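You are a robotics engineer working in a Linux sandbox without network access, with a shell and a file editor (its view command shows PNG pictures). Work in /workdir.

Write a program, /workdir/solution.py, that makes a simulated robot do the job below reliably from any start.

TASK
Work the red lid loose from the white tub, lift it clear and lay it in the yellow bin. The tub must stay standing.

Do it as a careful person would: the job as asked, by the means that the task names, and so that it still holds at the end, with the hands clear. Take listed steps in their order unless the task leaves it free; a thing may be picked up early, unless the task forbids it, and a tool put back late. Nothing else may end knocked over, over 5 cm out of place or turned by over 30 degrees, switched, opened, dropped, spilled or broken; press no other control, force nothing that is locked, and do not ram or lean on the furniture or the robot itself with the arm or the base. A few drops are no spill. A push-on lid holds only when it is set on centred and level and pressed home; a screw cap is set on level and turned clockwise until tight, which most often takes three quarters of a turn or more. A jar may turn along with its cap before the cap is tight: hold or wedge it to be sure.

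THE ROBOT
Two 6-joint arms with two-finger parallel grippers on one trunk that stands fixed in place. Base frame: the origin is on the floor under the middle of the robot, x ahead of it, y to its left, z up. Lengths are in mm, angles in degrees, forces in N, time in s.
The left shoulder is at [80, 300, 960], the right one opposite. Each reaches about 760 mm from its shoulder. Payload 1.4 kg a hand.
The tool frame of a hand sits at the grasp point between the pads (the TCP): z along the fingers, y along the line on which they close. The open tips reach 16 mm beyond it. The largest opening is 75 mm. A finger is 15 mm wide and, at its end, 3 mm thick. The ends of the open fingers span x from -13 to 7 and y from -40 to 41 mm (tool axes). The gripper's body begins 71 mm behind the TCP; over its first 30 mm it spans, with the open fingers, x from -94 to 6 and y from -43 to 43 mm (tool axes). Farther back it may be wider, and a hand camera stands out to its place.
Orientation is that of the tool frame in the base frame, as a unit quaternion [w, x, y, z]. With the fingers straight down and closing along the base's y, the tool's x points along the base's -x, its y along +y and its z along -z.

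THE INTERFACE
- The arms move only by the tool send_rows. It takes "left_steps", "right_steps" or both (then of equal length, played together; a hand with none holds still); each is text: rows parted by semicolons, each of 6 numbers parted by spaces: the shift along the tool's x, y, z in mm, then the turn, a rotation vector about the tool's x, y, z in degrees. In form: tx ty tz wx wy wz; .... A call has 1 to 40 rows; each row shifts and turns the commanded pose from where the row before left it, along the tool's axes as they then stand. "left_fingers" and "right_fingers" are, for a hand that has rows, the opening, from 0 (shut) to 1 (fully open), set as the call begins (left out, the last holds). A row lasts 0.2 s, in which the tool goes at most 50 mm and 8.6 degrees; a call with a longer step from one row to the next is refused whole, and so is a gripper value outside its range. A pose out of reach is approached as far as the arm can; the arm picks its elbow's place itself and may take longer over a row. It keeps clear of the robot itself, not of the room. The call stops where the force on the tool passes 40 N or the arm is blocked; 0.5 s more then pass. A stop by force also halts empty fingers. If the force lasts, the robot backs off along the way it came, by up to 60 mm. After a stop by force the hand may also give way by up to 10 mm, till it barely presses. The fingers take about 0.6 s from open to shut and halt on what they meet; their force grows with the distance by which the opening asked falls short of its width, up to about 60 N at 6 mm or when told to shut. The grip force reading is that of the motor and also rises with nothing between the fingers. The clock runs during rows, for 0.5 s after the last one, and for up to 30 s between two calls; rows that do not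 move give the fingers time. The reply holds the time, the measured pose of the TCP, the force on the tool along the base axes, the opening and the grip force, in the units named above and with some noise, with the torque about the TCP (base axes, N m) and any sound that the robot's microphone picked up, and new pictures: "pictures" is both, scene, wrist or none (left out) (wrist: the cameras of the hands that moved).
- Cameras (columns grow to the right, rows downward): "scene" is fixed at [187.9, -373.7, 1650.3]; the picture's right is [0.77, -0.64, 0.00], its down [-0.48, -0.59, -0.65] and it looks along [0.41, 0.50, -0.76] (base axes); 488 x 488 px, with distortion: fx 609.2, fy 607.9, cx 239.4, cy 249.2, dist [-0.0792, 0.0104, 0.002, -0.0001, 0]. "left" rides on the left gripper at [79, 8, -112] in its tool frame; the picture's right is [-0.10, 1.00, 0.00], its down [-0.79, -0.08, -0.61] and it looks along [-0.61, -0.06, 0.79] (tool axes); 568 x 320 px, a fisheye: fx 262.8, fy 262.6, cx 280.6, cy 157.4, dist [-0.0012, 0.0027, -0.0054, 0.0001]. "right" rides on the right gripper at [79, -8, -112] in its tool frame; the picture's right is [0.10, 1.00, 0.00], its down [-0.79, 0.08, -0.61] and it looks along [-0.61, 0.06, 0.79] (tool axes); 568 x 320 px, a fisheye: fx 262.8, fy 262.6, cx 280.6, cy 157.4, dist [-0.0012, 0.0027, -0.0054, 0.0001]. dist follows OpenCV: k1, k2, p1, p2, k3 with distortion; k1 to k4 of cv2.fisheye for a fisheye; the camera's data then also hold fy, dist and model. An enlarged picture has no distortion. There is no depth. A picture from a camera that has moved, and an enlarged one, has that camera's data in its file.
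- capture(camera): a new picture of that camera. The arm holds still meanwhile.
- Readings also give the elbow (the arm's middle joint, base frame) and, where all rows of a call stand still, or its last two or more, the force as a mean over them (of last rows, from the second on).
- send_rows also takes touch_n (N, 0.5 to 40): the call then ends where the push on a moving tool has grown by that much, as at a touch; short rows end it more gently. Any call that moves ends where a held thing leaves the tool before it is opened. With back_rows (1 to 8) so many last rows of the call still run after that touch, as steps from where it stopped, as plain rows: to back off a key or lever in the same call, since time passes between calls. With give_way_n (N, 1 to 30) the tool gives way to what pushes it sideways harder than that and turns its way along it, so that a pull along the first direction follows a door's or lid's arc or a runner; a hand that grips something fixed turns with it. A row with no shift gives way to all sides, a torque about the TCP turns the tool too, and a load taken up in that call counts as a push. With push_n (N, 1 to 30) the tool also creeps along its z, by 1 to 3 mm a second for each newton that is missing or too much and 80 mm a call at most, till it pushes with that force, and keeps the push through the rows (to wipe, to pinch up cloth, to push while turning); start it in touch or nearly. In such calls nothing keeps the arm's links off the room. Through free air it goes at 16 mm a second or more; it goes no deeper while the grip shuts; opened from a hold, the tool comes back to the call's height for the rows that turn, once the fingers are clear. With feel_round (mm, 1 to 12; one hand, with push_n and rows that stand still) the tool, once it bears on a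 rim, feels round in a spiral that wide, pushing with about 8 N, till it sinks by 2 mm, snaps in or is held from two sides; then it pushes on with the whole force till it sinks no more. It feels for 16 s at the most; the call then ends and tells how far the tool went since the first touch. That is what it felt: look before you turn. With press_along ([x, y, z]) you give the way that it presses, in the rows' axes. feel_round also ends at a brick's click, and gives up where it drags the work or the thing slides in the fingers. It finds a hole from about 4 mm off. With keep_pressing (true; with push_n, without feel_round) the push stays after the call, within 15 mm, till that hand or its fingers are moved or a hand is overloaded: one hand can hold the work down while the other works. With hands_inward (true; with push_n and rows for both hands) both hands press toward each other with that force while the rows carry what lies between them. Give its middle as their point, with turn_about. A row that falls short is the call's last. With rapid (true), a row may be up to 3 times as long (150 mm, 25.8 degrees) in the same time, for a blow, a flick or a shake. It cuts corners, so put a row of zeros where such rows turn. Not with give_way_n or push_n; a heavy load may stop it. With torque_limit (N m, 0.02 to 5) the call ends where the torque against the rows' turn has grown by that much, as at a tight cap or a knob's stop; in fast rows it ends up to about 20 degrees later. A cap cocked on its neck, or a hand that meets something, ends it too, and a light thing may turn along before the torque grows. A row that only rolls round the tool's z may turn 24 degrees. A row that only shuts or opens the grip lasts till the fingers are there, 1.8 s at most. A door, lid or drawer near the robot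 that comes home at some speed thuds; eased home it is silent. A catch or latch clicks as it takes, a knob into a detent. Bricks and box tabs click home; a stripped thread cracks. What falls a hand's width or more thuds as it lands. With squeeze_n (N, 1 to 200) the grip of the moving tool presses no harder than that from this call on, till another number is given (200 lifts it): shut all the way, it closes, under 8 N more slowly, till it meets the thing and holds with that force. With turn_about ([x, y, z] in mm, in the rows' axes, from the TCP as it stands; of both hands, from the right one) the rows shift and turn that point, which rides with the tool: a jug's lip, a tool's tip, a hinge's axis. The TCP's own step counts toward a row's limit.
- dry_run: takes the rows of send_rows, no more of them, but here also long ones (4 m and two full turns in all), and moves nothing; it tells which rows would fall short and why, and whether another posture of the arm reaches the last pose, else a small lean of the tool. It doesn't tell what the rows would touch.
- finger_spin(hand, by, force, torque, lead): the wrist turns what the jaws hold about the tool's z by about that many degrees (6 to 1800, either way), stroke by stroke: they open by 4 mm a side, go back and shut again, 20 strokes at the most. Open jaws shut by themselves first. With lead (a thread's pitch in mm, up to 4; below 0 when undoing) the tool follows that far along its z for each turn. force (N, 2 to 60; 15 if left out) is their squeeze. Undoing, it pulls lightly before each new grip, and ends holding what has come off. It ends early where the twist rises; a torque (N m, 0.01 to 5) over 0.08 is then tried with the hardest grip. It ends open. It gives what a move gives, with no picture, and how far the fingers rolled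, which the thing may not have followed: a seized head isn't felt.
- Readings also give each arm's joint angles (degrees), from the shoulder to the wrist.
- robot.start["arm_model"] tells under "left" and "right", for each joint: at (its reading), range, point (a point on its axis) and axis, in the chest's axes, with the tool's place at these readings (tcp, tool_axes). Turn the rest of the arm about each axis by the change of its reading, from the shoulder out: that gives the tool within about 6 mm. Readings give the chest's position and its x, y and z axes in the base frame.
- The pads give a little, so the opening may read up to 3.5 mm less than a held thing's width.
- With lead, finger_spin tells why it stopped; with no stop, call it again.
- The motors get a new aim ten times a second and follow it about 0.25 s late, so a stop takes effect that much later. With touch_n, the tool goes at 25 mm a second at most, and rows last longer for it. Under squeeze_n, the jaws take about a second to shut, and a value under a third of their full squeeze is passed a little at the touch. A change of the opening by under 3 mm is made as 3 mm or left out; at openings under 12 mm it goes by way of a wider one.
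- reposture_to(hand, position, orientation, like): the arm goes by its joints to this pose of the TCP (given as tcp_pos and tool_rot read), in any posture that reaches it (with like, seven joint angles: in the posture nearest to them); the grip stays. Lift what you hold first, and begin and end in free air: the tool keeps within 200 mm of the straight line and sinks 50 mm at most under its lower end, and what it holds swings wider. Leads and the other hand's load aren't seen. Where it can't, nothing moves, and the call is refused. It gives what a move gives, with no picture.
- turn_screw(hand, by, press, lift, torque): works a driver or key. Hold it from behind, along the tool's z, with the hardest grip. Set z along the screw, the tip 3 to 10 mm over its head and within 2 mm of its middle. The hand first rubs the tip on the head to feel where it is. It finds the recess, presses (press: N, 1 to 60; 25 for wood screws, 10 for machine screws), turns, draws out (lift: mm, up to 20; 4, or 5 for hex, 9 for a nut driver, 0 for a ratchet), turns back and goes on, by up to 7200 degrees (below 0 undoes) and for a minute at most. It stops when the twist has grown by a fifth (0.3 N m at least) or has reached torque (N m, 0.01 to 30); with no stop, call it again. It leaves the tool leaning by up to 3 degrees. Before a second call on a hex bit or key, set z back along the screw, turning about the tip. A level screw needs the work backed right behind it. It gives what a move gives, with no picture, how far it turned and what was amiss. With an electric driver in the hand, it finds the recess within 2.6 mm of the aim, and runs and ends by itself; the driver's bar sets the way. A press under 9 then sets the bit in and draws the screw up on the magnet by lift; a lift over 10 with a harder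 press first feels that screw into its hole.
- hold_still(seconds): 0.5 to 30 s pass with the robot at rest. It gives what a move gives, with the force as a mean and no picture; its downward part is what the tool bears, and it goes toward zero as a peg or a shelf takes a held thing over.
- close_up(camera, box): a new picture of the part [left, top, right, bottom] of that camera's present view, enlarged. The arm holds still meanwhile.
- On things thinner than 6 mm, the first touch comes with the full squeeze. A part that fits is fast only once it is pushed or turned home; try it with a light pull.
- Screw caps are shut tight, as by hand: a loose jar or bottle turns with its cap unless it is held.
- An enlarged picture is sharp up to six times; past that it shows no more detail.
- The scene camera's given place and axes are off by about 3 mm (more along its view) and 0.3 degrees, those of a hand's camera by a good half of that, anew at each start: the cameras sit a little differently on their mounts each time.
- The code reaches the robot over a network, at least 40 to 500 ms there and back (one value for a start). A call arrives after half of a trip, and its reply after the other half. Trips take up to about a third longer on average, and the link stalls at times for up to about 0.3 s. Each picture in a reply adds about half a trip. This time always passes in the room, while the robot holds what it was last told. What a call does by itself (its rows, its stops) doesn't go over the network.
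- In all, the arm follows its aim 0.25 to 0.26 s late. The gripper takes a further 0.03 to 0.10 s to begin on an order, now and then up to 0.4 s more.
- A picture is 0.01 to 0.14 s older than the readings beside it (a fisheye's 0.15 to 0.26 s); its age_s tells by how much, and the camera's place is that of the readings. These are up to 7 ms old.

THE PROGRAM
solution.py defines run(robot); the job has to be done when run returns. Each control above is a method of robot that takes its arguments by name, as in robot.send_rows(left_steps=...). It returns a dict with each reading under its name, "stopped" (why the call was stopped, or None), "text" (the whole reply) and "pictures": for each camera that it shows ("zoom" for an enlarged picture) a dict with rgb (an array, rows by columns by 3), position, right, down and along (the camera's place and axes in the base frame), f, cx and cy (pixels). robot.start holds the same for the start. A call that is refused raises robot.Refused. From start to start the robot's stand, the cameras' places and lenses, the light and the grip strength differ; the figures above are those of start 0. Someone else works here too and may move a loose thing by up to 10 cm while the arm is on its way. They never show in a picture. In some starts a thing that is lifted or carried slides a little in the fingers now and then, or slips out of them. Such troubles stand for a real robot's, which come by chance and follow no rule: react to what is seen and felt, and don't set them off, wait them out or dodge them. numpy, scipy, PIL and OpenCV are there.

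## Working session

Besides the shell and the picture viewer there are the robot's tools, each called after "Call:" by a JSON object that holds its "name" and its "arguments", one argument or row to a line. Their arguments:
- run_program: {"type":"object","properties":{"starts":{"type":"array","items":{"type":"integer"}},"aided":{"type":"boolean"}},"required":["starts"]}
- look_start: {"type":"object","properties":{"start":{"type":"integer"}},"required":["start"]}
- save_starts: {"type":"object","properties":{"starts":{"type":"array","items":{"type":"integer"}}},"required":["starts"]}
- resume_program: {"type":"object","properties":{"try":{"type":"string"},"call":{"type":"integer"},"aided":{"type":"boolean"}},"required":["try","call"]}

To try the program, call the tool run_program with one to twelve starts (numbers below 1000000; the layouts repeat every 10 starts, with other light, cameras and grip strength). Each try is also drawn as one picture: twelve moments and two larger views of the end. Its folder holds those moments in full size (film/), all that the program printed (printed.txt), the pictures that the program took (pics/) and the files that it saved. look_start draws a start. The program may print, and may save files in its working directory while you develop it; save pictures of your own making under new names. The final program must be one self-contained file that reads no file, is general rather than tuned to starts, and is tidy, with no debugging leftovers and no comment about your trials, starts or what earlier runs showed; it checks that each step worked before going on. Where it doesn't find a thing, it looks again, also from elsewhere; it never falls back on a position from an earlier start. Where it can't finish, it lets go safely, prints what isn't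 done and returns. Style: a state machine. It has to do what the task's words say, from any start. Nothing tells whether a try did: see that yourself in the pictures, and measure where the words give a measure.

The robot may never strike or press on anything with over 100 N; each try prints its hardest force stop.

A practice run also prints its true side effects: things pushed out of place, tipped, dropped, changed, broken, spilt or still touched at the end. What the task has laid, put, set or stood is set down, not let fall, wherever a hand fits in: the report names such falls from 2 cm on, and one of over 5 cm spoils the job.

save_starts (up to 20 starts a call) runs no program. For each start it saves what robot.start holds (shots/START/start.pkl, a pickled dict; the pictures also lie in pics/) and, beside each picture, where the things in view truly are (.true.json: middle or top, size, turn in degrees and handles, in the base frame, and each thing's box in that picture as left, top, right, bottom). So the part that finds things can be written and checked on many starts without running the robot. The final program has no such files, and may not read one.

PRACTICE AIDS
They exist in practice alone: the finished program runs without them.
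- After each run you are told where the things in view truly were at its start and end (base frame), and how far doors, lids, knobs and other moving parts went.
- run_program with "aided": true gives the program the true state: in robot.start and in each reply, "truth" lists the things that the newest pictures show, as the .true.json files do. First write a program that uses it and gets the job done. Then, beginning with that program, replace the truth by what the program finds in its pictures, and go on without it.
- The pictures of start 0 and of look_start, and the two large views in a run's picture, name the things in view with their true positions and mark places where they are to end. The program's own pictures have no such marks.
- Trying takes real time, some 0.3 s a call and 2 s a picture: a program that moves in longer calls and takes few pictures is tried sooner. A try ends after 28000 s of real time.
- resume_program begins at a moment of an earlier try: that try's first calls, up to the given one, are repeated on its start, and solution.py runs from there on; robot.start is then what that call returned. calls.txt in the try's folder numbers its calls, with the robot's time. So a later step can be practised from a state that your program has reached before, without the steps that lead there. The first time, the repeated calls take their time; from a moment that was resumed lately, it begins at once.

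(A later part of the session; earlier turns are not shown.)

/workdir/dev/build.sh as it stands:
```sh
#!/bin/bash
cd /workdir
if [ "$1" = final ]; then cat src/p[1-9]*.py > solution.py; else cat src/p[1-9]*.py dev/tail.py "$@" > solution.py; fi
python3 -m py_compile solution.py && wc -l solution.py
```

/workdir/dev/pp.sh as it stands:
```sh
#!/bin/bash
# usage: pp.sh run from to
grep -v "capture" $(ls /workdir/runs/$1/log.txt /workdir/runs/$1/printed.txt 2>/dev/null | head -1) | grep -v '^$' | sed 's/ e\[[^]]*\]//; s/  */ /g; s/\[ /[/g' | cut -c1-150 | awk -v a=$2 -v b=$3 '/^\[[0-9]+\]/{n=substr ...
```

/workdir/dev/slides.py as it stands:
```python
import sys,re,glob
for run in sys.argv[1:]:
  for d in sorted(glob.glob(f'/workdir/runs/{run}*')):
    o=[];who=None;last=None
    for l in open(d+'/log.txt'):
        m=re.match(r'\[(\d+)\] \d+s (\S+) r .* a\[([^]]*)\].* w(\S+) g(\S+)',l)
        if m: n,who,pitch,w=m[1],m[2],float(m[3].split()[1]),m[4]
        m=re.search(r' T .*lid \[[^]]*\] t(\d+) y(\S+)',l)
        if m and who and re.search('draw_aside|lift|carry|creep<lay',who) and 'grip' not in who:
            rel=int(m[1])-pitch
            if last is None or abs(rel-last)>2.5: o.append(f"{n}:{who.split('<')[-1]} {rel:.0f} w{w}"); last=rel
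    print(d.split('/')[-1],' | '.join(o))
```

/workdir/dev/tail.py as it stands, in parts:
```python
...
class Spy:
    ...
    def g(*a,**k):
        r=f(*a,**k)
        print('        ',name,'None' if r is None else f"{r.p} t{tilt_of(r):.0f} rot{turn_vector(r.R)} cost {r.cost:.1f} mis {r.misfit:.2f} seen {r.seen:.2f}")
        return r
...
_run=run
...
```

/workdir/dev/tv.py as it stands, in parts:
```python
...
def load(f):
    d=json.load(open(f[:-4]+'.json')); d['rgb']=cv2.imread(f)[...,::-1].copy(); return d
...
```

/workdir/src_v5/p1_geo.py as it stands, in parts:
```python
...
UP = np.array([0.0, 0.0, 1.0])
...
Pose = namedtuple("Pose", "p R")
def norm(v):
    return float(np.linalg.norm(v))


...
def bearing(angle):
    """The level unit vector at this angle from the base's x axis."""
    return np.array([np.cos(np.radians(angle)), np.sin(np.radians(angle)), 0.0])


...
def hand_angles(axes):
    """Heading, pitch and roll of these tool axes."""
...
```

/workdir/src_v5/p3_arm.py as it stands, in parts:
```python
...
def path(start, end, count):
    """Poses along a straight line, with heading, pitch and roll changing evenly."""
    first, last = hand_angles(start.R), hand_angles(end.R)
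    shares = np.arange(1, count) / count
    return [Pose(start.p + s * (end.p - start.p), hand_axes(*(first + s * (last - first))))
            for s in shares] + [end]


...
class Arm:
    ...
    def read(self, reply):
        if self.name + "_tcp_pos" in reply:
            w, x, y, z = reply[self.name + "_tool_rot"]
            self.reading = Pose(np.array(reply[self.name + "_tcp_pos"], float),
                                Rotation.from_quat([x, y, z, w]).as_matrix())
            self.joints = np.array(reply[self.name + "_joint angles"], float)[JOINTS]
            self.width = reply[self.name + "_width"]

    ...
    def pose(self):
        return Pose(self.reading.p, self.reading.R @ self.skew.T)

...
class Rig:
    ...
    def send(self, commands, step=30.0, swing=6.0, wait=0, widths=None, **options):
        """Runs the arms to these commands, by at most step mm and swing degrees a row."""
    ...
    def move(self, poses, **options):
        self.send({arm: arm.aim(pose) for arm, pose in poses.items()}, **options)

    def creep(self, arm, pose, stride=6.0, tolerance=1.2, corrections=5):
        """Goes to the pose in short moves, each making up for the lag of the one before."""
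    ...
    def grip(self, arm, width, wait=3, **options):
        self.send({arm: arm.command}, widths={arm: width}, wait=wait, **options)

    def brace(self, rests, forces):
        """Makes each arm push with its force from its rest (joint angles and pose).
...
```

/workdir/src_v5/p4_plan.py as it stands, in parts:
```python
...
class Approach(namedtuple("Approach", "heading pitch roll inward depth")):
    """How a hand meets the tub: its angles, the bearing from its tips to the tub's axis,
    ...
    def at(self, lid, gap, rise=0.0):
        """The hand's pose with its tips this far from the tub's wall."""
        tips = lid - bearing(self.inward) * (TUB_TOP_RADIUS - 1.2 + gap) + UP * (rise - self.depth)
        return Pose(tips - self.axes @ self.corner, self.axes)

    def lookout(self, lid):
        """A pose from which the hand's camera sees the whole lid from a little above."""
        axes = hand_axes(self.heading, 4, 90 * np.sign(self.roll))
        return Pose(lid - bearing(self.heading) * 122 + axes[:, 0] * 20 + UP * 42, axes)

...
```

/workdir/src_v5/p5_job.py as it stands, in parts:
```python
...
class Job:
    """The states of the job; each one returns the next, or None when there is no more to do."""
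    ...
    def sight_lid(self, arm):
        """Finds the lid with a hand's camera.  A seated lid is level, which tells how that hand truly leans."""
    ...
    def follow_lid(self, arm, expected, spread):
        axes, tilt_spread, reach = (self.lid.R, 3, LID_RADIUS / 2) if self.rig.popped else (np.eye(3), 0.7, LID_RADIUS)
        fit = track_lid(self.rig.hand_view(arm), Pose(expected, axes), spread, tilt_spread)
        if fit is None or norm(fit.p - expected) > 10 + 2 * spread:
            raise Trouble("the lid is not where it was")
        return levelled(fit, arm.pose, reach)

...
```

Call:
{"name": "run_program", "arguments": {
  "starts": [36,37,38,39,40,41,42,43,44,45,46,47],
  "aided": true
}}

```text
start 36: the program ran to its end; ended at 113 s after 93 calls; force stops 0; side effects: none; picture: runs/048_start36/film.png
truly, at the start (base frame, mm): stock tub middle [650.0, 50.0, 850.0], turned 90.0 degrees; dispatch bin middle [690.0, -220.0, 840.0], turned 90.0 degrees; cut lining piece middle [709.0, 361.0, 800.0], its own corners [[855.0, 214.0, 800.0], [836.0, 514.0, 800.0], [573.0, 504.0, 800.0], [591.0, 204.0, 800.0]], 100% lying open; stock tub lid middle [650.0, 50.0, 898.0], turned 90.0 degrees; top thread cupboard drawer middle [671.0, 300.0, 630.0], slid to 0.0 (shut 0.0, open 308.0)
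truly, at the end (base frame, mm): stock tub middle [650.0, 51.0, 850.0], turned 92.0 degrees; dispatch bin middle [690.0, -220.0, 840.0], turned 90.0 degrees; stock tub lid middle [714.0, -223.0, 809.0], turned 39.0 degrees; cut lining piece middle [709.0, 361.0, 800.0], its own corners [[855.0, 214.0, 800.0], [836.0, 514.0, 800.0], [573.0, 504.0, 800.0], [591.0, 204.0, 800.0]], 100% lying open; impulse sealer cord middle [748.0, -602.0, 895.0]; top thread cupboard drawer middle [671.0, 300.0, 630.0], slid to 0.0 (shut 0.0, open 308.0); impulse sealer plug middle [938.0, -570.0, 1020.0], turned -90.0 degrees
truly, parts that move: top thread cupboard drawer slides from 0 (shut) to 308 (open) mm: 0 at the start, 0 to 0 on the way, 0 at the end; right thread cupboard door turns from 0 (shut) to 108 (open) degrees: 0 at the start, 0 to 0 on the way, 0 at the end
 | pries 1 | None

start 37: the program ran to its end; ended at 131 s after 94 calls; force stops 0; side effects: none; picture: runs/048_start37/film.png
truly, at the start (base frame, mm): stock tub middle [650.0, 100.0, 850.0], turned 90.0 degrees; stock tub lid middle [650.0, 100.0, 898.0], turned 90.0 degrees; dispatch bin middle [690.0, -170.0, 840.0], turned 90.0 degrees; cut lining piece middle [709.0, 411.0, 800.0], its own corners [[855.0, 264.0, 800.0], [836.0, 564.0, 800.0], [573.0, 554.0, 800.0], [591.0, 254.0, 800.0]], 100% lying open; top thread cupboard drawer middle [671.0, 350.0, 630.0], slid to 0.0 (shut 0.0, open 308.0); sealer timer middle [435.0, -685.0, 901.0], turned to 0.0 degrees (shut 0.0, open 180.0); impulse sealer cord middle [748.0, -552.0, 895.0]
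truly, at the end (base frame, mm): stock tub middle [650.0, 101.0, 850.0], turned 90.0 degrees; dispatch bin middle [688.0, -170.0, 840.0], turned 91.0 degrees; stock tub lid middle [712.0, -170.0, 809.0], turned 42.0 degrees; cut lining piece middle [709.0, 411.0, 800.0], its own corners [[855.0, 264.0, 800.0], [836.0, 564.0, 800.0], [573.0, 554.0, 800.0], [591.0, 254.0, 800.0]], 100% lying open; impulse sealer cord middle [748.0, -552.0, 895.0]; top thread cupboard drawer middle [671.0, 350.0, 630.0], slid to 0.0 (shut 0.0, open 308.0); impulse sealer plug middle [938.0, -520.0, 1020.0], turned -90.0 degrees
truly, parts that move: top thread cupboard drawer slides from 0 (shut) to 308 (open) mm: 0 at the start, 0 to 0 on the way, 0 at the end; sealer timer turns from 0 (shut) to 180 (open) degrees: 0 at the start, 0 to 0 on the way, 0 at the end; right thread cupboard door turns from 0 (shut) to 108 (open) degrees: 0 at the start, 0 to 0 on the way, 0 at the end
 | pries 1 | None

start 38: the program ran to its end; ended at 99 s after 99 calls; force stops 0; side effects: none; picture: runs/048_start38/film.png
truly, at the start (base frame, mm): stock tub middle [600.0, 100.0, 850.0], turned 90.0 degrees; dispatch bin middle [640.0, -170.0, 840.0], turned 90.0 degrees; stock tub lid middle [600.0, 100.0, 898.0], turned 90.0 degrees; cut lining piece middle [659.0, 411.0, 800.0], its own corners [[805.0, 264.0, 800.0], [786.0, 564.0, 800.0], [523.0, 554.0, 800.0], [541.0, 254.0, 800.0]], 100% lying open; top thread cupboard drawer middle [621.0, 350.0, 630.0], slid to 0.0 (shut 0.0, open 308.0); impulse sealer cord middle [698.0, -552.0, 895.0]
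truly, at the end (base frame, mm): stock tub middle [600.0, 100.0, 850.0], turned 90.0 degrees; dispatch bin middle [640.0, -170.0, 840.0], turned 90.0 degrees; stock tub lid middle [665.0, -173.0, 809.0], turned 41.0 degrees; cut lining piece middle [659.0, 411.0, 800.0], its own corners [[805.0, 264.0, 800.0], [786.0, 564.0, 800.0], [523.0, 554.0, 800.0], [541.0, 254.0, 800.0]], 100% lying open; impulse sealer cord middle [698.0, -552.0, 895.0]; top thread cupboard drawer middle [621.0, 350.0, 630.0], slid to 0.0 (shut 0.0, open 308.0); impulse sealer plug middle [888.0, -520.0, 1020.0], turned -90.0 degrees
truly, parts that move: top thread cupboard drawer slides from 0 (shut) to 308 (open) mm: 0 at the start, 0 to 0 on the way, 0 at the end; right thread cupboard door turns from 0 (shut) to 108 (open) degrees: 0 at the start, 0 to 0 on the way, 0 at the end
 | pries 1 | None

start 39: the program ran to its end; ended at 132 s after 99 calls; force stops 0; side effects: none; picture: runs/048_start39/film.png
truly, at the start (base frame, mm): stock tub middle [650.0, 150.0, 850.0], turned 90.0 degrees; stock tub lid middle [650.0, 150.0, 898.0], turned 90.0 degrees; dispatch bin middle [690.0, -120.0, 840.0], turned 90.0 degrees; cut lining piece middle [709.0, 461.0, 800.0], its own corners [[855.0, 314.0, 800.0], [836.0, 614.0, 800.0], [573.0, 604.0, 800.0], [591.0, 304.0, 800.0]], 100% lying open; top thread cupboard drawer middle [671.0, 400.0, 630.0], slid to 0.0 (shut 0.0, open 308.0); impulse sealer cord middle [748.0, -502.0, 895.0]; impulse sealer middle [480.0, -730.0, 925.0], turned 90.0 degrees
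truly, at the end (base frame, mm): stock tub middle [648.0, 152.0, 850.0], turned 91.0 degrees; dispatch bin middle [688.0, -120.0, 840.0], turned 90.0 degrees; stock tub lid middle [709.0, -123.0, 809.0], turned 41.0 degrees; cut lining piece middle [709.0, 461.0, 800.0], its own corners [[855.0, 314.0, 800.0], [836.0, 614.0, 800.0], [573.0, 604.0, 800.0], [591.0, 304.0, 800.0]], 100% lying open; impulse sealer cord middle [748.0, -502.0, 895.0]; top thread cupboard drawer middle [671.0, 400.0, 630.0], slid to 0.0 (shut 0.0, open 308.0); impulse sealer plug middle [938.0, -470.0, 1020.0], turned -90.0 degrees
truly, parts that move: top thread cupboard drawer slides from 0 (shut) to 308 (open) mm: 0 at the start, 0 to 0 on the way, 0 at the end; right thread cupboard door turns from 0 (shut) to 108 (open) degrees: 0 at the start, 0 to 0 on the way, 0 at the end
 | pries 1 | None

start 40: the program ran to its end; ended at 109 s after 96 calls; force stops 0; side effects: none; picture: runs/048_start40/film.png
truly, at the start (base frame, mm): stock tub middle [600.0, 100.0, 850.0], turned 90.0 degrees; dispatch bin middle [640.0, -170.0, 840.0], turned 90.0 degrees; stock tub lid middle [600.0, 100.0, 898.0], turned 90.0 degrees; cut lining piece middle [659.0, 411.0, 800.0], its own corners [[805.0, 264.0, 800.0], [786.0, 564.0, 800.0], [523.0, 554.0, 800.0], [541.0, 254.0, 800.0]], 100% lying open; top thread cupboard drawer middle [621.0, 350.0, 630.0], slid to 0.0 (shut 0.0, open 308.0); impulse sealer cord middle [698.0, -552.0, 895.0]
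truly, at the end (base frame, mm): stock tub middle [599.0, 102.0, 850.0], turned 90.0 degrees; dispatch bin middle [640.0, -170.0, 840.0], turned 90.0 degrees; stock tub lid middle [664.0, -172.0, 809.0], turned 40.0 degrees; cut lining piece middle [659.0, 411.0, 800.0], its own corners [[805.0, 264.0, 800.0], [786.0, 564.0, 800.0], [523.0, 554.0, 800.0], [541.0, 254.0, 800.0]], 100% lying open; impulse sealer cord middle [698.0, -552.0, 895.0]; top thread cupboard drawer middle [621.0, 350.0, 630.0], slid to 0.0 (shut 0.0, open 308.0); impulse sealer plug middle [888.0, -520.0, 1020.0], turned -90.0 degrees
truly, parts that move: top thread cupboard drawer slides from 0 (shut) to 308 (open) mm: 0 at the start, 0 to 0 on the way, 0 at the end; right thread cupboard door turns from 0 (shut) to 108 (open) degrees: 0 at the start, 0 to 0 on the way, 0 at the end
 | pries 1 | None

start 41: the program ran to its end; ended at 139 s after 103 calls; force stops 0; side effects: none; picture: runs/048_start41/film.png
truly, at the start (base frame, mm): stock tub middle [650.0, 150.0, 850.0], turned 90.0 degrees; stock tub lid middle [650.0, 150.0, 898.0], turned 90.0 degrees; dispatch bin middle [690.0, -120.0, 840.0], turned 90.0 degrees; cut lining piece middle [709.0, 461.0, 800.0], its own corners [[855.0, 314.0, 800.0], [836.0, 614.0, 800.0], [573.0, 604.0, 800.0], [591.0, 304.0, 800.0]], 100% lying open; top thread cupboard drawer middle [671.0, 400.0, 630.0], slid to 0.0 (shut 0.0, open 308.0); impulse sealer cord middle [748.0, -502.0, 895.0]; impulse sealer middle [480.0, -730.0, 925.0], turned 90.0 degrees
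truly, at the end (base frame, mm): stock tub middle [650.0, 152.0, 850.0], turned 88.0 degrees; dispatch bin middle [688.0, -120.0, 840.0], turned 90.0 degrees; stock tub lid middle [712.0, -123.0, 809.0], turned 40.0 degrees; cut lining piece middle [709.0, 461.0, 800.0], its own corners [[855.0, 314.0, 800.0], [836.0, 614.0, 800.0], [573.0, 604.0, 800.0], [591.0, 304.0, 800.0]], 100% lying open; impulse sealer cord middle [748.0, -502.0, 895.0]; top thread cupboard drawer middle [671.0, 400.0, 630.0], slid to 0.0 (shut 0.0, open 308.0); impulse sealer plug middle [938.0, -470.0, 1020.0], turned -90.0 degrees
truly, parts that move: top thread cupboard drawer slides from 0 (shut) to 308 (open) mm: 0 at the start, 0 to 0 on the way, 0 at the end; right thread cupboard door turns from 0 (shut) to 108 (open) degrees: 0 at the start, 0 to 0 on the way, 0 at the end
 | pries 1 | None

start 42: the program ran to its end; ended at 106 s after 98 calls; force stops 0; side effects: none; picture: runs/048_start42/film.png
truly, at the start (base frame, mm): stock tub middle [650.0, 50.0, 850.0], turned 90.0 degrees; dispatch bin middle [690.0, -220.0, 840.0], turned 90.0 degrees; cut lining piece middle [709.0, 361.0, 800.0], its own corners [[855.0, 214.0, 800.0], [836.0, 514.0, 800.0], [573.0, 504.0, 800.0], [591.0, 204.0, 800.0]], 100% lying open; stock tub lid middle [650.0, 50.0, 898.0], turned 90.0 degrees; top thread cupboard drawer middle [671.0, 300.0, 630.0], slid to 0.0 (shut 0.0, open 308.0)
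truly, at the end (base frame, mm): stock tub middle [649.0, 52.0, 850.0], turned 92.0 degrees; dispatch bin middle [690.0, -220.0, 840.0], turned 90.0 degrees; stock tub lid middle [714.0, -223.0, 809.0], turned 40.0 degrees; cut lining piece middle [709.0, 361.0, 800.0], its own corners [[855.0, 214.0, 800.0], [836.0, 514.0, 800.0], [573.0, 504.0, 800.0], [591.0, 204.0, 800.0]], 100% lying open; impulse sealer cord middle [748.0, -602.0, 895.0]; top thread cupboard drawer middle [671.0, 300.0, 630.0], slid to 0.0 (shut 0.0, open 308.0); impulse sealer plug middle [938.0, -570.0, 1020.0], turned -90.0 degrees
truly, parts that move: top thread cupboard drawer slides from 0 (shut) to 308 (open) mm: 0 at the start, 0 to 0 on the way, 0 at the end; right thread cupboard door turns from 0 (shut) to 108 (open) degrees: 0 at the start, 0 to 0 on the way, 0 at the end
 | pries 1 | None

start 43: the program ran to its end; ended at 114 s after 97 calls; force stops 0; side effects: none; picture: runs/048_start43/film.png
truly, at the start (base frame, mm): stock tub middle [650.0, 100.0, 850.0], turned 90.0 degrees; stock tub lid middle [650.0, 100.0, 898.0], turned 90.0 degrees; dispatch bin middle [690.0, -170.0, 840.0], turned 90.0 degrees; cut lining piece middle [709.0, 411.0, 800.0], its own corners [[855.0, 264.0, 800.0], [836.0, 564.0, 800.0], [573.0, 554.0, 800.0], [591.0, 254.0, 800.0]], 100% lying open; top thread cupboard drawer middle [671.0, 350.0, 630.0], slid to 0.0 (shut 0.0, open 308.0); impulse sealer cord middle [748.0, -552.0, 895.0]
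truly, at the end (base frame, mm): stock tub middle [649.0, 102.0, 850.0], turned 92.0 degrees; dispatch bin middle [689.0, -170.0, 840.0], turned 90.0 degrees; stock tub lid middle [715.0, -173.0, 809.0], turned 40.0 degrees; cut lining piece middle [709.0, 411.0, 800.0], its own corners [[855.0, 264.0, 800.0], [836.0, 564.0, 800.0], [573.0, 554.0, 800.0], [591.0, 254.0, 800.0]], 100% lying open; impulse sealer cord middle [748.0, -552.0, 895.0]; top thread cupboard drawer middle [671.0, 350.0, 630.0], slid to 0.0 (shut 0.0, open 308.0); impulse sealer plug middle [938.0, -520.0, 1020.0], turned -90.0 degrees
truly, parts that move: top thread cupboard drawer slides from 0 (shut) to 308 (open) mm: 0 at the start, 0 to 0 on the way, 0 at the end; right thread cupboard door turns from 0 (shut) to 108 (open) degrees: 0 at the start, 0 to 0 on the way, 0 at the end
 | pries 1 | None

start 44: the program ran to its end; ended at 182 s after 153 calls; force stops 0; side effects: none; picture: runs/048_start44/film.png
truly, at the start (base frame, mm): stock tub middle [600.0, 100.0, 850.0], turned 90.0 degrees; dispatch bin middle [640.0, -170.0, 840.0], turned 90.0 degrees; stock tub lid middle [600.0, 100.0, 898.0], turned 90.0 degrees; cut lining piece middle [659.0, 411.0, 800.0], its own corners [[805.0, 264.0, 800.0], [786.0, 564.0, 800.0], [523.0, 554.0, 800.0], [541.0, 254.0, 800.0]], 100% lying open; top thread cupboard drawer middle [621.0, 350.0, 630.0], slid to 0.0 (shut 0.0, open 308.0); impulse sealer cord middle [698.0, -552.0, 895.0]
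truly, at the end (base frame, mm): stock tub middle [601.0, 104.0, 850.0], turned 91.0 degrees; dispatch bin middle [640.0, -170.0, 840.0], turned 90.0 degrees; stock tub lid middle [663.0, -175.0, 809.0], turned 40.0 degrees; cut lining piece middle [659.0, 411.0, 800.0], its own corners [[805.0, 264.0, 800.0], [786.0, 564.0, 800.0], [523.0, 554.0, 800.0], [541.0, 254.0, 800.0]], 100% lying open; impulse sealer cord middle [698.0, -552.0, 895.0]; top thread cupboard drawer middle [621.0, 350.0, 630.0], slid to 0.0 (shut 0.0, open 308.0); impulse sealer plug middle [888.0, -520.0, 1020.0], turned -90.0 degrees
truly, parts that move: top thread cupboard drawer slides from 0 (shut) to 308 (open) mm: 0 at the start, 0 to 0 on the way, 0 at the end; right thread cupboard door turns from 0 (shut) to 108 (open) degrees: 0 at the start, 0 to 0 on the way, 0 at the end
the lid has not come loose | pries 2 | None

start 45: the program ran to its end; ended at 349 s after 272 calls; force stops 0; side effects: none; picture: runs/048_start45/film.png
truly, at the start (base frame, mm): stock tub middle [650.0, 150.0, 850.0], turned 90.0 degrees; stock tub lid middle [650.0, 150.0, 898.0], turned 90.0 degrees; dispatch bin middle [690.0, -120.0, 840.0], turned 90.0 degrees; cut lining piece middle [709.0, 461.0, 800.0], its own corners [[855.0, 314.0, 800.0], [836.0, 614.0, 800.0], [573.0, 604.0, 800.0], [591.0, 304.0, 800.0]], 100% lying open; top thread cupboard drawer middle [671.0, 400.0, 630.0], slid to 0.0 (shut 0.0, open 308.0); impulse sealer cord middle [748.0, -502.0, 895.0]; impulse sealer middle [480.0, -730.0, 925.0], turned 90.0 degrees
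truly, at the end (base frame, mm): stock tub middle [643.0, 152.0, 850.0], turned 94.0 degrees; dispatch bin middle [689.0, -120.0, 840.0], turned 90.0 degrees; stock tub lid middle [718.0, -120.0, 809.0], turned 44.0 degrees; cut lining piece middle [709.0, 461.0, 800.0], its own corners [[855.0, 314.0, 800.0], [836.0, 614.0, 800.0], [573.0, 604.0, 800.0], [591.0, 304.0, 800.0]], 100% lying open; impulse sealer cord middle [748.0, -502.0, 895.0]; top thread cupboard drawer middle [671.0, 400.0, 630.0], slid to 0.0 (shut 0.0, open 308.0); impulse sealer plug middle [938.0, -470.0, 1020.0], turned -90.0 degrees
truly, parts that move: top thread cupboard drawer slides from 0 (shut) to 308 (open) mm: 0 at the start, 0 to 0 on the way, 0 at the end; right thread cupboard door turns from 0 (shut) to 108 (open) degrees: 0 at the start, 0 to 0 on the way, 0 at the end
the lid has not come loose; the lid has not come loose; the lid has not come loose | pries 4 | None

start 46: the program ran to its end; ended at 186 s after 155 calls; force stops 0; side effects: none; picture: runs/048_start46/film.png
truly, at the start (base frame, mm): stock tub middle [650.0, 50.0, 850.0], turned 90.0 degrees; dispatch bin middle [690.0, -220.0, 840.0], turned 90.0 degrees; cut lining piece middle [709.0, 361.0, 800.0], its own corners [[855.0, 214.0, 800.0], [836.0, 514.0, 800.0], [573.0, 504.0, 800.0], [591.0, 204.0, 800.0]], 100% lying open; stock tub lid middle [650.0, 50.0, 898.0], turned 90.0 degrees; top thread cupboard drawer middle [671.0, 300.0, 630.0], slid to 0.0 (shut 0.0, open 308.0)
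truly, at the end (base frame, mm): stock tub middle [643.0, 55.0, 850.0], turned 95.0 degrees; dispatch bin middle [690.0, -220.0, 840.0], turned 90.0 degrees; stock tub lid middle [715.0, -221.0, 809.0], turned 43.0 degrees; cut lining piece middle [709.0, 361.0, 800.0], its own corners [[855.0, 214.0, 800.0], [836.0, 514.0, 800.0], [573.0, 504.0, 800.0], [591.0, 204.0, 800.0]], 100% lying open; impulse sealer cord middle [748.0, -602.0, 895.0]; top thread cupboard drawer middle [671.0, 300.0, 630.0], slid to 0.0 (shut 0.0, open 308.0); impulse sealer plug middle [938.0, -570.0, 1020.0], turned -90.0 degrees
truly, parts that move: top thread cupboard drawer slides from 0 (shut) to 308 (open) mm: 0 at the start, 0 to 0 on the way, 0 at the end; right thread cupboard door turns from 0 (shut) to 108 (open) degrees: 0 at the start, 0 to 0 on the way, 0 at the end
the lid has not come loose | pries 2 | None

start 47: the program ran to its end; ended at 406 s after 350 calls; force stops 0; side effects: none; picture: runs/048_start47/film.png
truly, at the start (base frame, mm): stock tub middle [650.0, 100.0, 850.0], turned 90.0 degrees; stock tub lid middle [650.0, 100.0, 898.0], turned 90.0 degrees; dispatch bin middle [690.0, -170.0, 840.0], turned 90.0 degrees; cut lining piece middle [709.0, 411.0, 800.0], its own corners [[855.0, 264.0, 800.0], [836.0, 564.0, 800.0], [573.0, 554.0, 800.0], [591.0, 254.0, 800.0]], 100% lying open; top thread cupboard drawer middle [671.0, 350.0, 630.0], slid to 0.0 (shut 0.0, open 308.0); impulse sealer cord middle [748.0, -552.0, 895.0]
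truly, at the end (base frame, mm): stock tub middle [635.0, 113.0, 850.0], turned 94.0 degrees; dispatch bin middle [689.0, -170.0, 840.0], turned 90.0 degrees; stock tub lid middle [716.0, -170.0, 809.0], turned 44.0 degrees; cut lining piece middle [709.0, 411.0, 800.0], its own corners [[855.0, 264.0, 800.0], [836.0, 564.0, 800.0], [573.0, 554.0, 800.0], [591.0, 254.0, 800.0]], 100% lying open; impulse sealer cord middle [748.0, -552.0, 895.0]; top thread cupboard drawer middle [671.0, 350.0, 630.0], slid to 0.0 (shut 0.0, open 308.0); impulse sealer plug middle [938.0, -520.0, 1020.0], turned -90.0 degrees
truly, parts that move: top thread cupboard drawer slides from 0 (shut) to 308 (open) mm: 0 at the start, 0 to 0 on the way, 0 at the end; right thread cupboard door turns from 0 (shut) to 108 (open) degrees: 0 at the start, 0 to 0 on the way, 0 at the end
the lid has not come loose; the lid has not come loose; the lid has not come loose; the lid has not come loose | pries 5 | None
```

```bash
cd /workdir; python3 dev/goes.py 048; python3 dev/slides.py 048; for s in 36 37 38 39 40 41 42 43 44 45 46 47; do echo $s $(grep PLAN runs/048_start$s/log.txt | sed -n 2p | sed 's/.*skew//; s/  */ /g'); done
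```

```text
048_start36
  pinch r64.7 dz-0.1 w10.0 g50 plan [50. 80.] [-55. -93.]
  go@42 POP w8 N12.1 e74 z 13 | tub 1 | moved [-2. -2.]
048_start37
  pinch r64.3 dz0.2 w9.9 g50 plan [50. 75.] [-60. -98.]
  go@41 POP w17 N11.3 e70 z 14 15 15 | tub 1 2 2 | moved [ 0. -1.]
048_start38
  pinch r64.7 dz-0.8 w9.9 g55 plan [50. 75.] [ -65. -103.]
  go@47 POP w14 N11.4 e59 z 12 13 | tub 1 1 | moved [-1. -1.]
048_start39
  pinch r65.0 dz1.2 w10.1 g57 plan [50. 75.] [-60. -98.]
  go@44 POP w17 N12.0 e62 z 16 15 15 | tub 0 1 1 | moved [-1. -2.]
048_start40
  pinch r63.6 dz1.0 w10.1 g60 plan [50. 75.] [ -65. -103.]
  go@43 POP w13 N11.8 e57 z 14 14 | tub 1 1 | moved [ 0. -2.]
048_start41
  pinch r67.2 dz0.5 w10.0 g50 plan [50. 75.] [-60. -98.]
  go@42 POP w12 N11.9 e64 z 18 17 | tub 1 0 | moved [ 0. -3.]
048_start42
  pinch r65.3 dz1.2 w10.0 g54 plan [50. 80.] [-55. -93.]
  go@42 POP w17 N11.5 e70 z 16 15 14 | tub 0 0 0 | moved [-2. -1.]
048_start43
  pinch r65.2 dz2.8 w9.9 g54 plan [50. 75.] [-60. -98.]
  go@44 POP w13 N12.3 e70 z 15 14 | tub 1 1 | moved [-1. -3.]
048_start44
  pinch r63.5 dz-0.5 w9.9 g60 plan [50. 75.] [ -65. -103.]
  go@43 no  w31 N11.9 e60 z 16 16 16 16 19 19 | tub 1 1 1 3 4 3 | moved [ 1. -3.]
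  pinch r63.3 dz0.3 w9.9 g60 plan [50. 75.] [ -65. -103.]
  go@101 POP w18 N12.0 e59 z 16 15 16 | tub 0 1 1 | moved [ 0. -2.]
048_start45
  pinch r68.6 dz-0.2 w9.8 g59 plan [50. 75.] [-60. -98.]
  go@41 no  w31 N11.2 e62 z 17 18 20 20 20 20 | tub 2 0 1 1 2 4 | moved [ 1. -2.]
  pinch r68.0 dz0.8 w9.8 g59 plan [50. 75.] [-60. -98.]
  go@97 no  w31 N11.2 e60 z 16 16 18 18 20 20 | tub 1 1 1 1 3 2 | moved [ 1. -2.]
  pinch r68.9 dz-0.1 w9.8 g59 plan [50. 80.] [-60. -98.]
  go@157 no  w30 N11.3 e59 z 12 13 15 16 16 18 | tub 1 1 1 1 2 3 | moved [ 1. -2.]
  pinch r67.9 dz0.7 w9.8 g59 plan [50. 80.] [-60. -98.]
  go@215 POP w31 N11.8 e60 z 14 14 15 16 16 18 | tub 1 1 1 2 2 4 | moved [-2. -3.]
048_start46
  pinch r66.8 dz-0.5 w10.0 g50 plan [45. 80.] [-55. -93.]
  go@42 no  w31 N11.9 e74 z 13 14 14 16 17 18 | tub 1 0 1 2 3 3 | moved [-1.  0.]
  pinch r66.3 dz1.4 w10.0 g50 plan [50. 80.] [-55. -93.]
  go@103 POP w22 N11.3 e73 z 14 16 17 17 | tub 0 1 0 1 | moved [-2. -2.]
048_start47
  pinch r61.6 dz-1.2 w9.9 g50 plan [50. 75.] [-60. -98.]
  go@46 no  w30 N11.7 e72 z 16 15 16 16 19 20 | tub 0 0 0 1 3 1 | moved [ 0. -2.]
  pinch r62.7 dz0.2 w9.9 g50 plan [45. 80.] [-60. -98.]
  go@108 no  w30 N11.6 e69 z 15 16 16 18 18 18 | tub 0 1 0 1 1 3 | moved [ 1. -1.]
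  pinch r62.3 dz-0.2 w9.9 g50 plan [50. 80.] [-60. -98.]
  go@166 no  w30 N12.1 e68 z 13 13 13 15 16 17 | tub 0 0 0 2 2 3 | moved [ 0. -2.]
  pinch r62.2 dz0.6 w9.9 g50 plan [50. 80.] [-60. -98.]
  go@227 no  w31 N12.2 e68 z 14 14 17 17 18 18 | tub 0 1 1 0 1 2 | moved [ 1. -2.]
  pinch r62.1 dz-0.2 w9.9 g50 plan [50. 80.] [-60. -98.]
  go@289 POP w22 N11.3 e66 z 14 14 17 17 | tub 1 1 2 1 | moved [ 0. -2.]
048_start36 50:draw_aside 0 w10.0
048_start37 51:draw_aside 0 w9.9 | 87:lay -62 w47.9
048_start38 56:draw_aside 0 w9.9 | 92:lay -63 w47.5
048_start39 54:draw_aside 0 w10.1 | 92:lay -63 w47.9
048_start40 52:draw_aside 1 w9.8 | 89:lay -63 w47.6
048_start41 51:draw_aside 2 w10.0 | 52:draw_aside 7 w10.0 | 76:lift 1 w9.5
048_start42 52:draw_aside 1 w10.0 | 92:lay -63 w47.5
048_start43 53:draw_aside 0 w9.9
048_start44 111:draw_aside 1 w9.9
048_start45 228:draw_aside 1 w9.8
048_start46 114:draw_aside 1 w10.0
048_start47 300:draw_aside 2 w9.9
36 [ 2.3 0.3 -3.9] [-3.2 0.4 -5.5] off [array([ 37.5, -1.7, -11.6]), array([-2.9, 6.1, 17.9])]
37 [ 0.4 -0.1 1.3] [ 0.2 -0.6 8.4] off [array([ 4.3, 2.6, -8.2]), array([ 0.1, 4.8, -7.1])]
38 [ 2.1 -0.5 6.3] [ 0.1 -0.3 4.2] off [array([-11.7, 1. , -3.6]), array([-4. , 0.4, -6.8])]
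39 [ 3.4 -0.3 3. ] [ 0.5 -0.2 2.2] off [array([-10.7, 1. , 0.7]), array([-6.6, -3.1, 6.6])]
40 [ 1.6 -0.3 3.6] [-0.2 0.1 -1.4] off [array([-2.1, 8.4, -6.7]), array([-0.8, 3.2, -5.6])]
41 [ 1.7 -0.1 1.7] [ 1.1 -0.3 4.4] off [array([-11. , -2.1, 6.4]), array([-8. , 1. , 9.8])]
42 [ 2.3 -0.1 1. ] [-0.4 0.1 -1.6] off [array([17.4, -6.5, 1.1]), array([ 2.4, -4.6, 12.5])]
43 [ 1.3 -0.3 4. ] [-0.4 0.2 -2.6] off [array([10. , -4.6, -2.3]), array([ 5.3, -6.5, 3.6])]
44 [ 3.5 0.2 -2.6] [-0.7 0.2 -2.7] off [array([ 6.7, -1.6, -4.5]), array([-4.9, 3.6, 15.3])]
45 [ 2. -0.2 2.4] [ 1.3 -0.4 5.9] off [array([-15.2, -2.7, 12.2]), array([-4. , 1.6, 13.9])]
46 [ 2. 0.3 -3.8] [-3. 0.4 -5.6] off [array([ 29.5, -4.7, -16.7]), array([-10.3, 6.4, 15. ])]
47 [ 0. -0.1 1.5] [-0.2 -0.6 8.4] off [array([ 0.4, -8.8, -12. ]), array([ 0.9, -1.1, -6.5])]
```

```bash
cd /workdir && cat dev/y1_base.py; echo ----; cat dev/y1.py; dev/pp.sh 048_start47 28 62
```

```text
import contextlib
OUT=[]
def tub(): 
    t=JOB.rig.robot.truth['stock tub']; return np.array(t['centre'])
def pry_loose(self):
    rig, left, right = self.rig, self.left, self.right
    c=dict(depth=15.5,upl=.12,upr=-.15,wmax=42,step=4.5,lift=0,Nr=12,Nl=18,slant=38,roll=-107,w0=0); c.update(LADDER[self.pries])
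    pry = self.pry._replace(depth=c['depth'],inward=self.pry.heading-c['slant'],roll=c['roll'])
    lid = self.sight_lid(left)
    lookout = pry.lookout(lid)
    self.ways_out[left][:-1] = [lookout]
    rig.creep(left, path(lookout, pry.at(lid, 22), 2)[0], stride=30, tolerance=5)
    lid = self.follow_lid(left, lid, 6)
    rig.creep(left, pry.at(lid, 22), stride=25, tolerance=3)
    lid = self.follow_lid(left, lid, 3)
    self.ways_out[left].insert(0, pry.at(lid, 22))
    rig.creep(left, pry.at(lid, 0), tolerance=[4, 4, 1.8])
    rests = {arm: (arm.joints, arm.reading) for arm in rig.arms}
    across = bearing(pry.inward + 180 + np.clip((self.pinch.inward - pry.inward - 180) / 2, -15, 15))
    rig.popped = False; t0=tub(); r0=right.pose.p; l0=left.pose.p; h0=hand_angles(left.pose.R)[0]
    for push in (5, c['Nr']):
        rig.brace(rests, {left: push * (c['upl'] * UP - across), right: push * (across + c['upr'] * UP)})
    if c['Nl']>c['Nr']: rig.brace(rests, {left: c['Nl'] * (c['upl'] * UP - across)})
    width = 4; zs=[]; ts=[]
    while width < c['wmax'] and not rig.popped:
        if len(zs) in c.get('zoom',()): rig.robot.close_up(camera='left',box=[225,75,335,165])
        width += c['step']
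        rig.grip(left, width, wait=1); zs.append(lid[2]-left.pose.p[2]); ts.append(tub()[2]-850)
    OUT.append(f"{list(LADDER[self.pries].values())} {'POP' if rig.popped else 'no'} w{left.width:.0f} z {zs[0]:.0f}>{zs[-1]:.0f} tub {''.join('%x'%min(15,x) for x in map(int,ts))} mv{(tub()-t0)[:2].astype(int)} drift{((left.pose.p-l0)-(tub()-t0))@bearing(pry.inward+90):.0f} dh{hand_angles(left.pose.R)[0]-h0:.0f} rz{right.pose.p[2]-r0[2]:.0f}" if zs else 'POP in brace')
    rig.send({left: rests[left][1], right: rests[right][1]}, step=15, swing=5)
    rig.move({left: self.ways_out[left].pop(0)}, step=8)
    self.pries += 1
    if rig.popped or self.pries==len(LADDER): return None
    rig.move({left: self.ways_out[left].pop(0)}, step=15, wait=1, widths={left: 0})
    rig.grip(right, PINCH_OPENING); self.held=None
    while len(self.ways_out[right])>1: rig.move({right:self.ways_out[right].pop(0)},step=12)
    self.offsets[right]=self.sight_lid(right)-self.lid
    return self.take_rim
Job.pry_loose=pry_loose
MOST_TROUBLES=1
def run(robot):
    with open('log.txt','w') as f, contextlib.redirect_stdout(f): _run(Spy(robot))
    print('\n'.join(OUT+JOB.troubles))
----
K=dict(roll=-96,wmax=26,depth=16)
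LADDER=[dict(K,Nr=5,Nl=6),dict(K,Nr=7,Nl=9),dict(K,Nr=9,Nl=12),dict(K,Nr=12,Nl=15)]
[28] 27s creep<take_rim r p[628.6 22.5 896.4] a[50.3 -0.1 -90.1] F[3.7 2.4 -2.2] w9.9 g50
 T tub [647 105 850] t0 y90 lid [647 105 898] t0 y90
[29] 28s creep<take_rim r p[628.8 22.1 895.5] a[50.2 0. -90.1] F[-0.8 0. 0.1] w9.9 g50
 T tub [648 105 850] t0 y90 lid [648 105 898] t0 y90
 find_lid [650.4 91.6 889.9] t0 rot[0.4 0.2 0. ] cost 4.4 mis 0.21 seen 0.98
[32] 30s creep<pry_loose l p[596.2 188.7 922.7] a[-59.8 2.6 -92.3] F[-6.6 -1. 3.3] w0.0 g36
[33] 31s creep<pry_loose l p[616.5 189.9 903.7] a[-60. 1.8 -96.4] F[-8.3 -0.6 3.6] w0.0 g36
 track_lid [651.6 89.6 891.4] t0 rot[-0.2 -0.3 0. ] cost 7.3 mis 0.23 seen 0.81
[35] 32s creep<pry_loose l p[631.7 190.4 896.8] a[-60. 1. -97.1] F[-7.6 -0.2 2.8] w0.0 g36
[36] 33s creep<pry_loose l p[645.1 191.4 882.4] a[-59.9 0.9 -100.9] F[-3.2 0.2 -0.1] w0.0 g36
[37] 34s creep<pry_loose l p[660.6 190.3 873.7] a[-60. -0.2 -102.4] F[-9.8 -1.4 4.3] w0.0 g36
 track_lid [652. 88.6 893.1] t1 rot[-0.9 -0.6 0. ] cost 4.8 mis 0.21 seen 0.50
[39] 36s creep<pry_loose l p[658.6 184.8 871. ] a[-60.3 -0.1 -102.3] F[-2.1 -0.1 -0.3] w0.0 g35
 T lid [648 104 898] t0 y90
[40] 37s creep<pry_loose l p[660. 180.1 875.4] a[-59.9 -0.4 -101.7] F[0.1 0.1 -1.2] w0.0 g36
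[41] 38s creep<pry_loose l p[659.4 172.8 875.3] a[-60. 0. -102.2] F[5.2 0.1 -3.6] w0.0 g36
[42] 39s creep<pry_loose l p[659.1 171.9 875.8] a[-59.6 0.1 -102. ] F[6.8 1.7 -3.6] w0.0 g36
 T tub [648 104 850] t0 y90
[43] 41s creep<pry_loose l p[657.9 171. 873.1] a[-59.3 -0. -101.9] F[-3.5 0.9 3.3] w0.0 g36
 T lid [649 104 898] t0 y90
[44] 42s creep<pry_loose l p[659.1 169.5 873.4] a[-59.4 0.4 -102.2] F[-4.9 1.3 1.5] w0.0 g36
 T tub [649 103 850] t0 y89 lid [650 102 898] t0 y89
[45] 43s creep<pry_loose l p[659.4 168.2 874.9] a[-59.7 -0. -102.3] F[-6.7 1.1 2.8] w0.0 g36
 T tub [651 101 851] t0 y89 lid [651 101 898] t0 y89
[46] 46s brace<pry_loose l p[658.9 166.7 875.5] a[-59.9 -0. -102.3] F[-0.1 4.8 -0.2] w0.0 g36
[46] 46s brace<pry_loose r p[628.1 23.3 895.7] a[50.4 0.1 -90.2] F[-2.6 -4.4 -0.2] w9.9 g50
[47] 48s brace<pry_loose l p[658.4 163.9 875.2] a[-60.3 -0.1 -102.4] F[6.8 10.4 -1.5] w0.0 g36
[47] 48s brace<pry_loose r p[626.4 25.8 895.7] a[50.9 0.1 -90.5] F[-3.2 -10. 3.1] w9.9 g50
 T tub [650 101 850] t0 y89
[48] 50s brace<pry_loose l p[658. 162.5 875.4] a[-60.6 -0.1 -102.7] F[-1.2 12. 0.1] w0.0 g36
 T tub [651 101 850] t0 y89
[49] 51s grip<pry_loose l p[657.8 162.2 877.3] a[-60.6 -0.1 -102. ] F[0.8 11.7 -2. ] w7.9 g0
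 T tub [651 100 850] t0 y90 lid [651 100 898] t0 y90
[50] 52s grip<pry_loose l p[658.2 162.4 877.9] a[-60.5 -0.2 -101.9] F[3. 11.8 -2.3] w12.5 g0
[51] 54s grip<pry_loose l p[658.1 162.2 877.5] a[-60.5 -0.2 -101.8] F[1.6 11.6 -1.6] w16.8 g0
 T tub [651 100 851] t0 y90 lid [651 100 899] t1 y90
[52] 55s grip<pry_loose l p[657.9 162.1 877. ] a[-60.6 -0.2 -102.2] F[-0.1 11.6 0.5] w21.4 g0
 T tub [651 100 853] t1 y90 lid [651 99 900] t1 y90
[53] 56s grip<pry_loose l p[657.2 161.9 873.7] a[-60.4 0.1 -102.3] F[5.2 11.9 -4. ] w25.7 g0
 T tub [651 100 851] t1 y90 lid [651 99 899] t1 y90
[54] 57s grip<pry_loose l p[656.9 161.7 873.4] a[-60.4 0.1 -102.1] F[1.1 11.7 -2. ] w30.0 g0
 T tub [651 99 853] t1 y90 lid [651 99 901] t1 y90
[55] 59s pry_loose l p[658.7 169.2 871.5] a[-59.4 0.5 -102.5] F[5.4 0.5 -2.2] w35.0 g0
[55] 59s pry_loose r p[630.6 18.8 898.2] a[49.6 -0.4 -90.7] F[-0.8 -0.9 -0.5] w9.9 g51
 T tub [652 99 854] t1 y90 lid [651 98 902] t1 y90
[56] 60s move<pry_loose l p[659.3 189.1 875.4] a[-59.6 0.3 -102.1] F[-7.9 -0.6 1.8] w35.0 g0
 T tub [649 102 851] t1 y90 lid [649 101 899] t1 y90
[57] 63s move<pry_loose l p[573.3 186.4 928.3] a[-60. 4.1 -90.5] F[5. -0.9 -1.7] w0.0 g37
Trouble: the lid has not come loose
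[58] 64s clear_hands<recover l p[572.7 185.7 927. ] a[-60.1 4.1 -90.7] F[-1.2 -0.3 -0.6] w0.0 g38
[58] 64s clear_hands<recover r p[629.4 20.7 895.8] a[50. 0.1 -90.5] F[0.3 -0.2 0.5] w9.9 g50
[59] 66s grip<clear_hands r p[629.6 20.3 895.8] a[50. 0.1 -90.5] F[-0.3 -0.6 0.9] w32.0 g0
 T tub [649 102 850] t0 y90 lid [649 102 898] t0 y90
[60] 68s move<clear_hands l p[543.6 214.6 985. ] a[-42.6 28.3 -82.3] F[-2.8 0.1 -3.6] w0.0 g38
[61] 69s move<clear_hands r p[621.9 1.1 883.2] a[49.8 1.6 -89.7] F[3.9 2.5 -4.3] w32.0 g0
[62] 71s move<clear_hands r p[592.7 -10.4 932.6] a[50.1 3.7 -89.7] F[4.4 0.9 -2.9] w32.0 g0
```

```bash
cd /workdir && cat > dev/short.py <<'EOF'
import sys,re,glob,numpy as np
for run in sys.argv[1:]:
  for d in sorted(glob.glob(f'/workdir/runs/{run}*')):
    o=[];k=0
    for l in open(d+'/log.txt'):
        m=re.match(r'\[(\d+)\] \d+s (\S+) l .* w(\S+) g(\S+)',l)
        if m and m[2]=='grip<pry_loose':
            k+=1; o.append('%.1f'%(4+4.5*k-float(m[3])))
        elif m and k: k=0; o.append('|')
        if 'heard: pop' in l: o.append('POP')
    print(d[-7:],' '.join(o))
EOF
python3 dev/short.py 045 048; head -50 runs/048_start47/calls.txt | tail -22 | cut -c1-110
```

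```text
start16 0.5 0.3 POP |
start22 0.5 0.8 0.4 POP |
start26 0.5 0.5 0.0 0.0 1.0 1.0 | 0.1 -0.3 POP |
start27 0.3 0.5 0.7 0.6 0.8 1.0 | 0.3 0.5 0.3 0.6 0.8 0.6 | 0.6 0.5 0.7 0.6 0.1 POP |
start28 0.4 0.1 POP |
start29 0.7 0.6 POP |
start30 0.3 0.5 0.0 POP |
start31 0.6 0.8 0.3 POP |
start32 0.5 0.2 POP |
start33 0.5 POP |
start34 0.3 0.1 POP |
start35 0.4 0.3 0.4 0.3 0.1 -0.3 POP |
start36 0.3 POP |
start37 0.7 0.8 0.1 POP |
start38 1.1 -0.5 POP |
start39 0.6 0.8 0.2 POP |
start40 0.5 0.1 POP |
start41 1.0 0.5 POP |
start42 0.4 0.6 0.5 POP |
start43 0.4 0.3 POP |
start44 0.5 0.5 0.4 0.3 0.3 0.2 | 0.5 0.5 0.0 POP |
start45 0.4 0.4 0.4 0.2 0.2 0.2 | 0.4 0.4 0.4 0.4 0.2 0.2 | 0.4 0.4 0.4 0.4 0.2 0.5 | 0.4 0.7 0.7 0.7 0.7 -0.1 POP |
start46 0.9 0.8 0.5 0.4 0.3 0.2 | 0.4 0.6 0.8 0.4 POP |
start47 0.6 0.5 0.7 0.6 0.8 1.0 | 0.3 0.5 0.7 0.6 0.8 0.6 | 0.6 0.5 0.7 0.6 0.8 1.0 | 0.3 1.1 0.3 0.2 0.4 0.3 | 0.3 0.5 0.7 0.2 POP |
29 28.5 s send_rows
30 28.6 s capture
31 28.9 s capture
32 30.0 s send_rows
33 31.1 s send_rows
34 31.2 s capture
35 32.4 s send_rows
36 33.4 s send_rows
37 34.5 s send_rows
38 34.6 s capture
39 36.3 s send_rows
40 37.3 s send_rows
41 38.4 s send_rows
42 39.4 s send_rows
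43 41.1 s send_rows
44 42.4 s send_rows
45 43.2 s send_rows
46 45.5 s send_rows
47 47.9 s send_rows
48 49.6 s send_rows
49 50.9 s send_rows
50 51.9 s send_rows
```

```bash
cd /workdir && cat > dev/z0.py <<'EOF'
import contextlib
def pry_loose(self):
    r=self.rig.robot; self.rig.robot=None
    d={k:v for k,v in self.__dict__.items()}
    import copy
    st=dict(arms=[a.__dict__ for a in self.rig.arms],pinch=tuple(self.pinch),pry=tuple(self.pry),held=tuple(self.held),n=r.n)
    for a in st['arms']:
        for k,v in a.items():
            if isinstance(v,Pose): a[k]=('P',v.p,v.R)
    pickle.dump(st,open('state.pkl','wb')); print('CALLS',r.n)
Job.pry_loose=pry_loose
def run(robot):
    with open('log.txt','w') as f, contextlib.redirect_stdout(f): _run(Spy(robot))
    print(open('log.txt').read().split('CALLS')[-1][:4])
EOF
cat > dev/z1.py <<'EOF'
import contextlib
OUT=[]
def tub(): return np.array(JOB.rig.robot.truth['stock tub']['centre'])
def go(self,c0,first):
    rig, left, right = self.rig, self.left, self.right
    c=dict(depth=15.5,upl=.12,upr=-.15,wmax=26,step=4.5,Nr=11,Nl=14,slant=38,roll=-102,pitch=0,wait=1,dh=0); c.update(c0)
    pry = self.pry._replace(depth=c['depth'],heading=self.pry.heading+c['dh'],inward=self.pry.heading+c['dh']-c['slant'],roll=c['roll'],pitch=c['pitch'])
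    if first:
        lid = self.sight_lid(left); lookout = pry.lookout(lid)
        rig.creep(left, path(lookout, pry.at(lid, 22), 2)[0], stride=30, tolerance=5)
    else: lid=self.last
    lid = self.follow_lid(left, lid, 6)
    rig.creep(left, pry.at(lid, 22), stride=25, tolerance=3)
    lid = self.follow_lid(left, lid, 3); self.last=lid
    rig.creep(left, pry.at(lid, 0), tolerance=[4, 4, 1.8])
    rests = {arm: (arm.joints, arm.reading) for arm in rig.arms}
    across = bearing(pry.inward + 180 + np.clip((self.pinch.inward - pry.inward - 180) / 2, -15, 15))
    t0=tub(); r0=right.pose.p
    for push in (5, c['Nr']):
        rig.brace(rests, {left: push * (c['upl'] * UP - across), right: push * (across + c['upr'] * UP)})
    if c['Nl']>c['Nr']: rig.brace(rests, {left: c['Nl'] * (c['upl'] * UP - across)})
    width = 4; zs=[]; ts=[]; N=[]
    while width < c['wmax'] and not rig.popped:
        if len(zs) in c.get('zoom',()): rig.robot.close_up(camera='left',box=[225,75,335,165])
        width += c['step']
        rep=None; rig.grip(left, width, wait=c['wait']); zs.append(lid[2]-left.pose.p[2]); ts.append(tub()[2]-850)
    OUT.append(f"{c0} {'POP' if rig.popped else 'no'} w{left.width:.0f} z {zs[0]:.0f}>{zs[-1]:.0f} tub {''.join('%x'%min(15,x) for x in map(int,ts))} mv{(tub()-t0)[:2].astype(int)} a{hand_angles(left.pose.R)} e{norm(left.command.p-left.reading.p):.0f}" if zs else 'POP in brace')
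    rig.send({left: rests[left][1], right: rests[right][1]}, step=15, swing=5)
    rig.move({left: pry.at(lid,22)}, step=8,wait=1)
    rig.grip(left,0,wait=3)
def run(robot):
    with open('log.txt','w') as f, contextlib.redirect_stdout(f):
        job=Job(Spy(robot)); st=pickle.load(open(f'/workdir/runs/{SRC}/state.pkl','rb'))
        for a,d in zip(job.rig.arms,st['arms']):
            a.__dict__.update({k:Pose(*v[1:]) if isinstance(v,tuple) else v for k,v in d.items()})
        job.pinch,job.pry,job.held=Approach(*st['pinch']),Approach(*st['pry']),Pose(*st['held'])
        try:
            for i,c in enumerate(LADDER):
                go(job,c,i==0)
                if job.rig.popped: break
        except Trouble as e: OUT.append(str(e))
    print('\n'.join(OUT))
EOF
dev/build.sh dev/z0.py
```

```text
1103 solution.py
```

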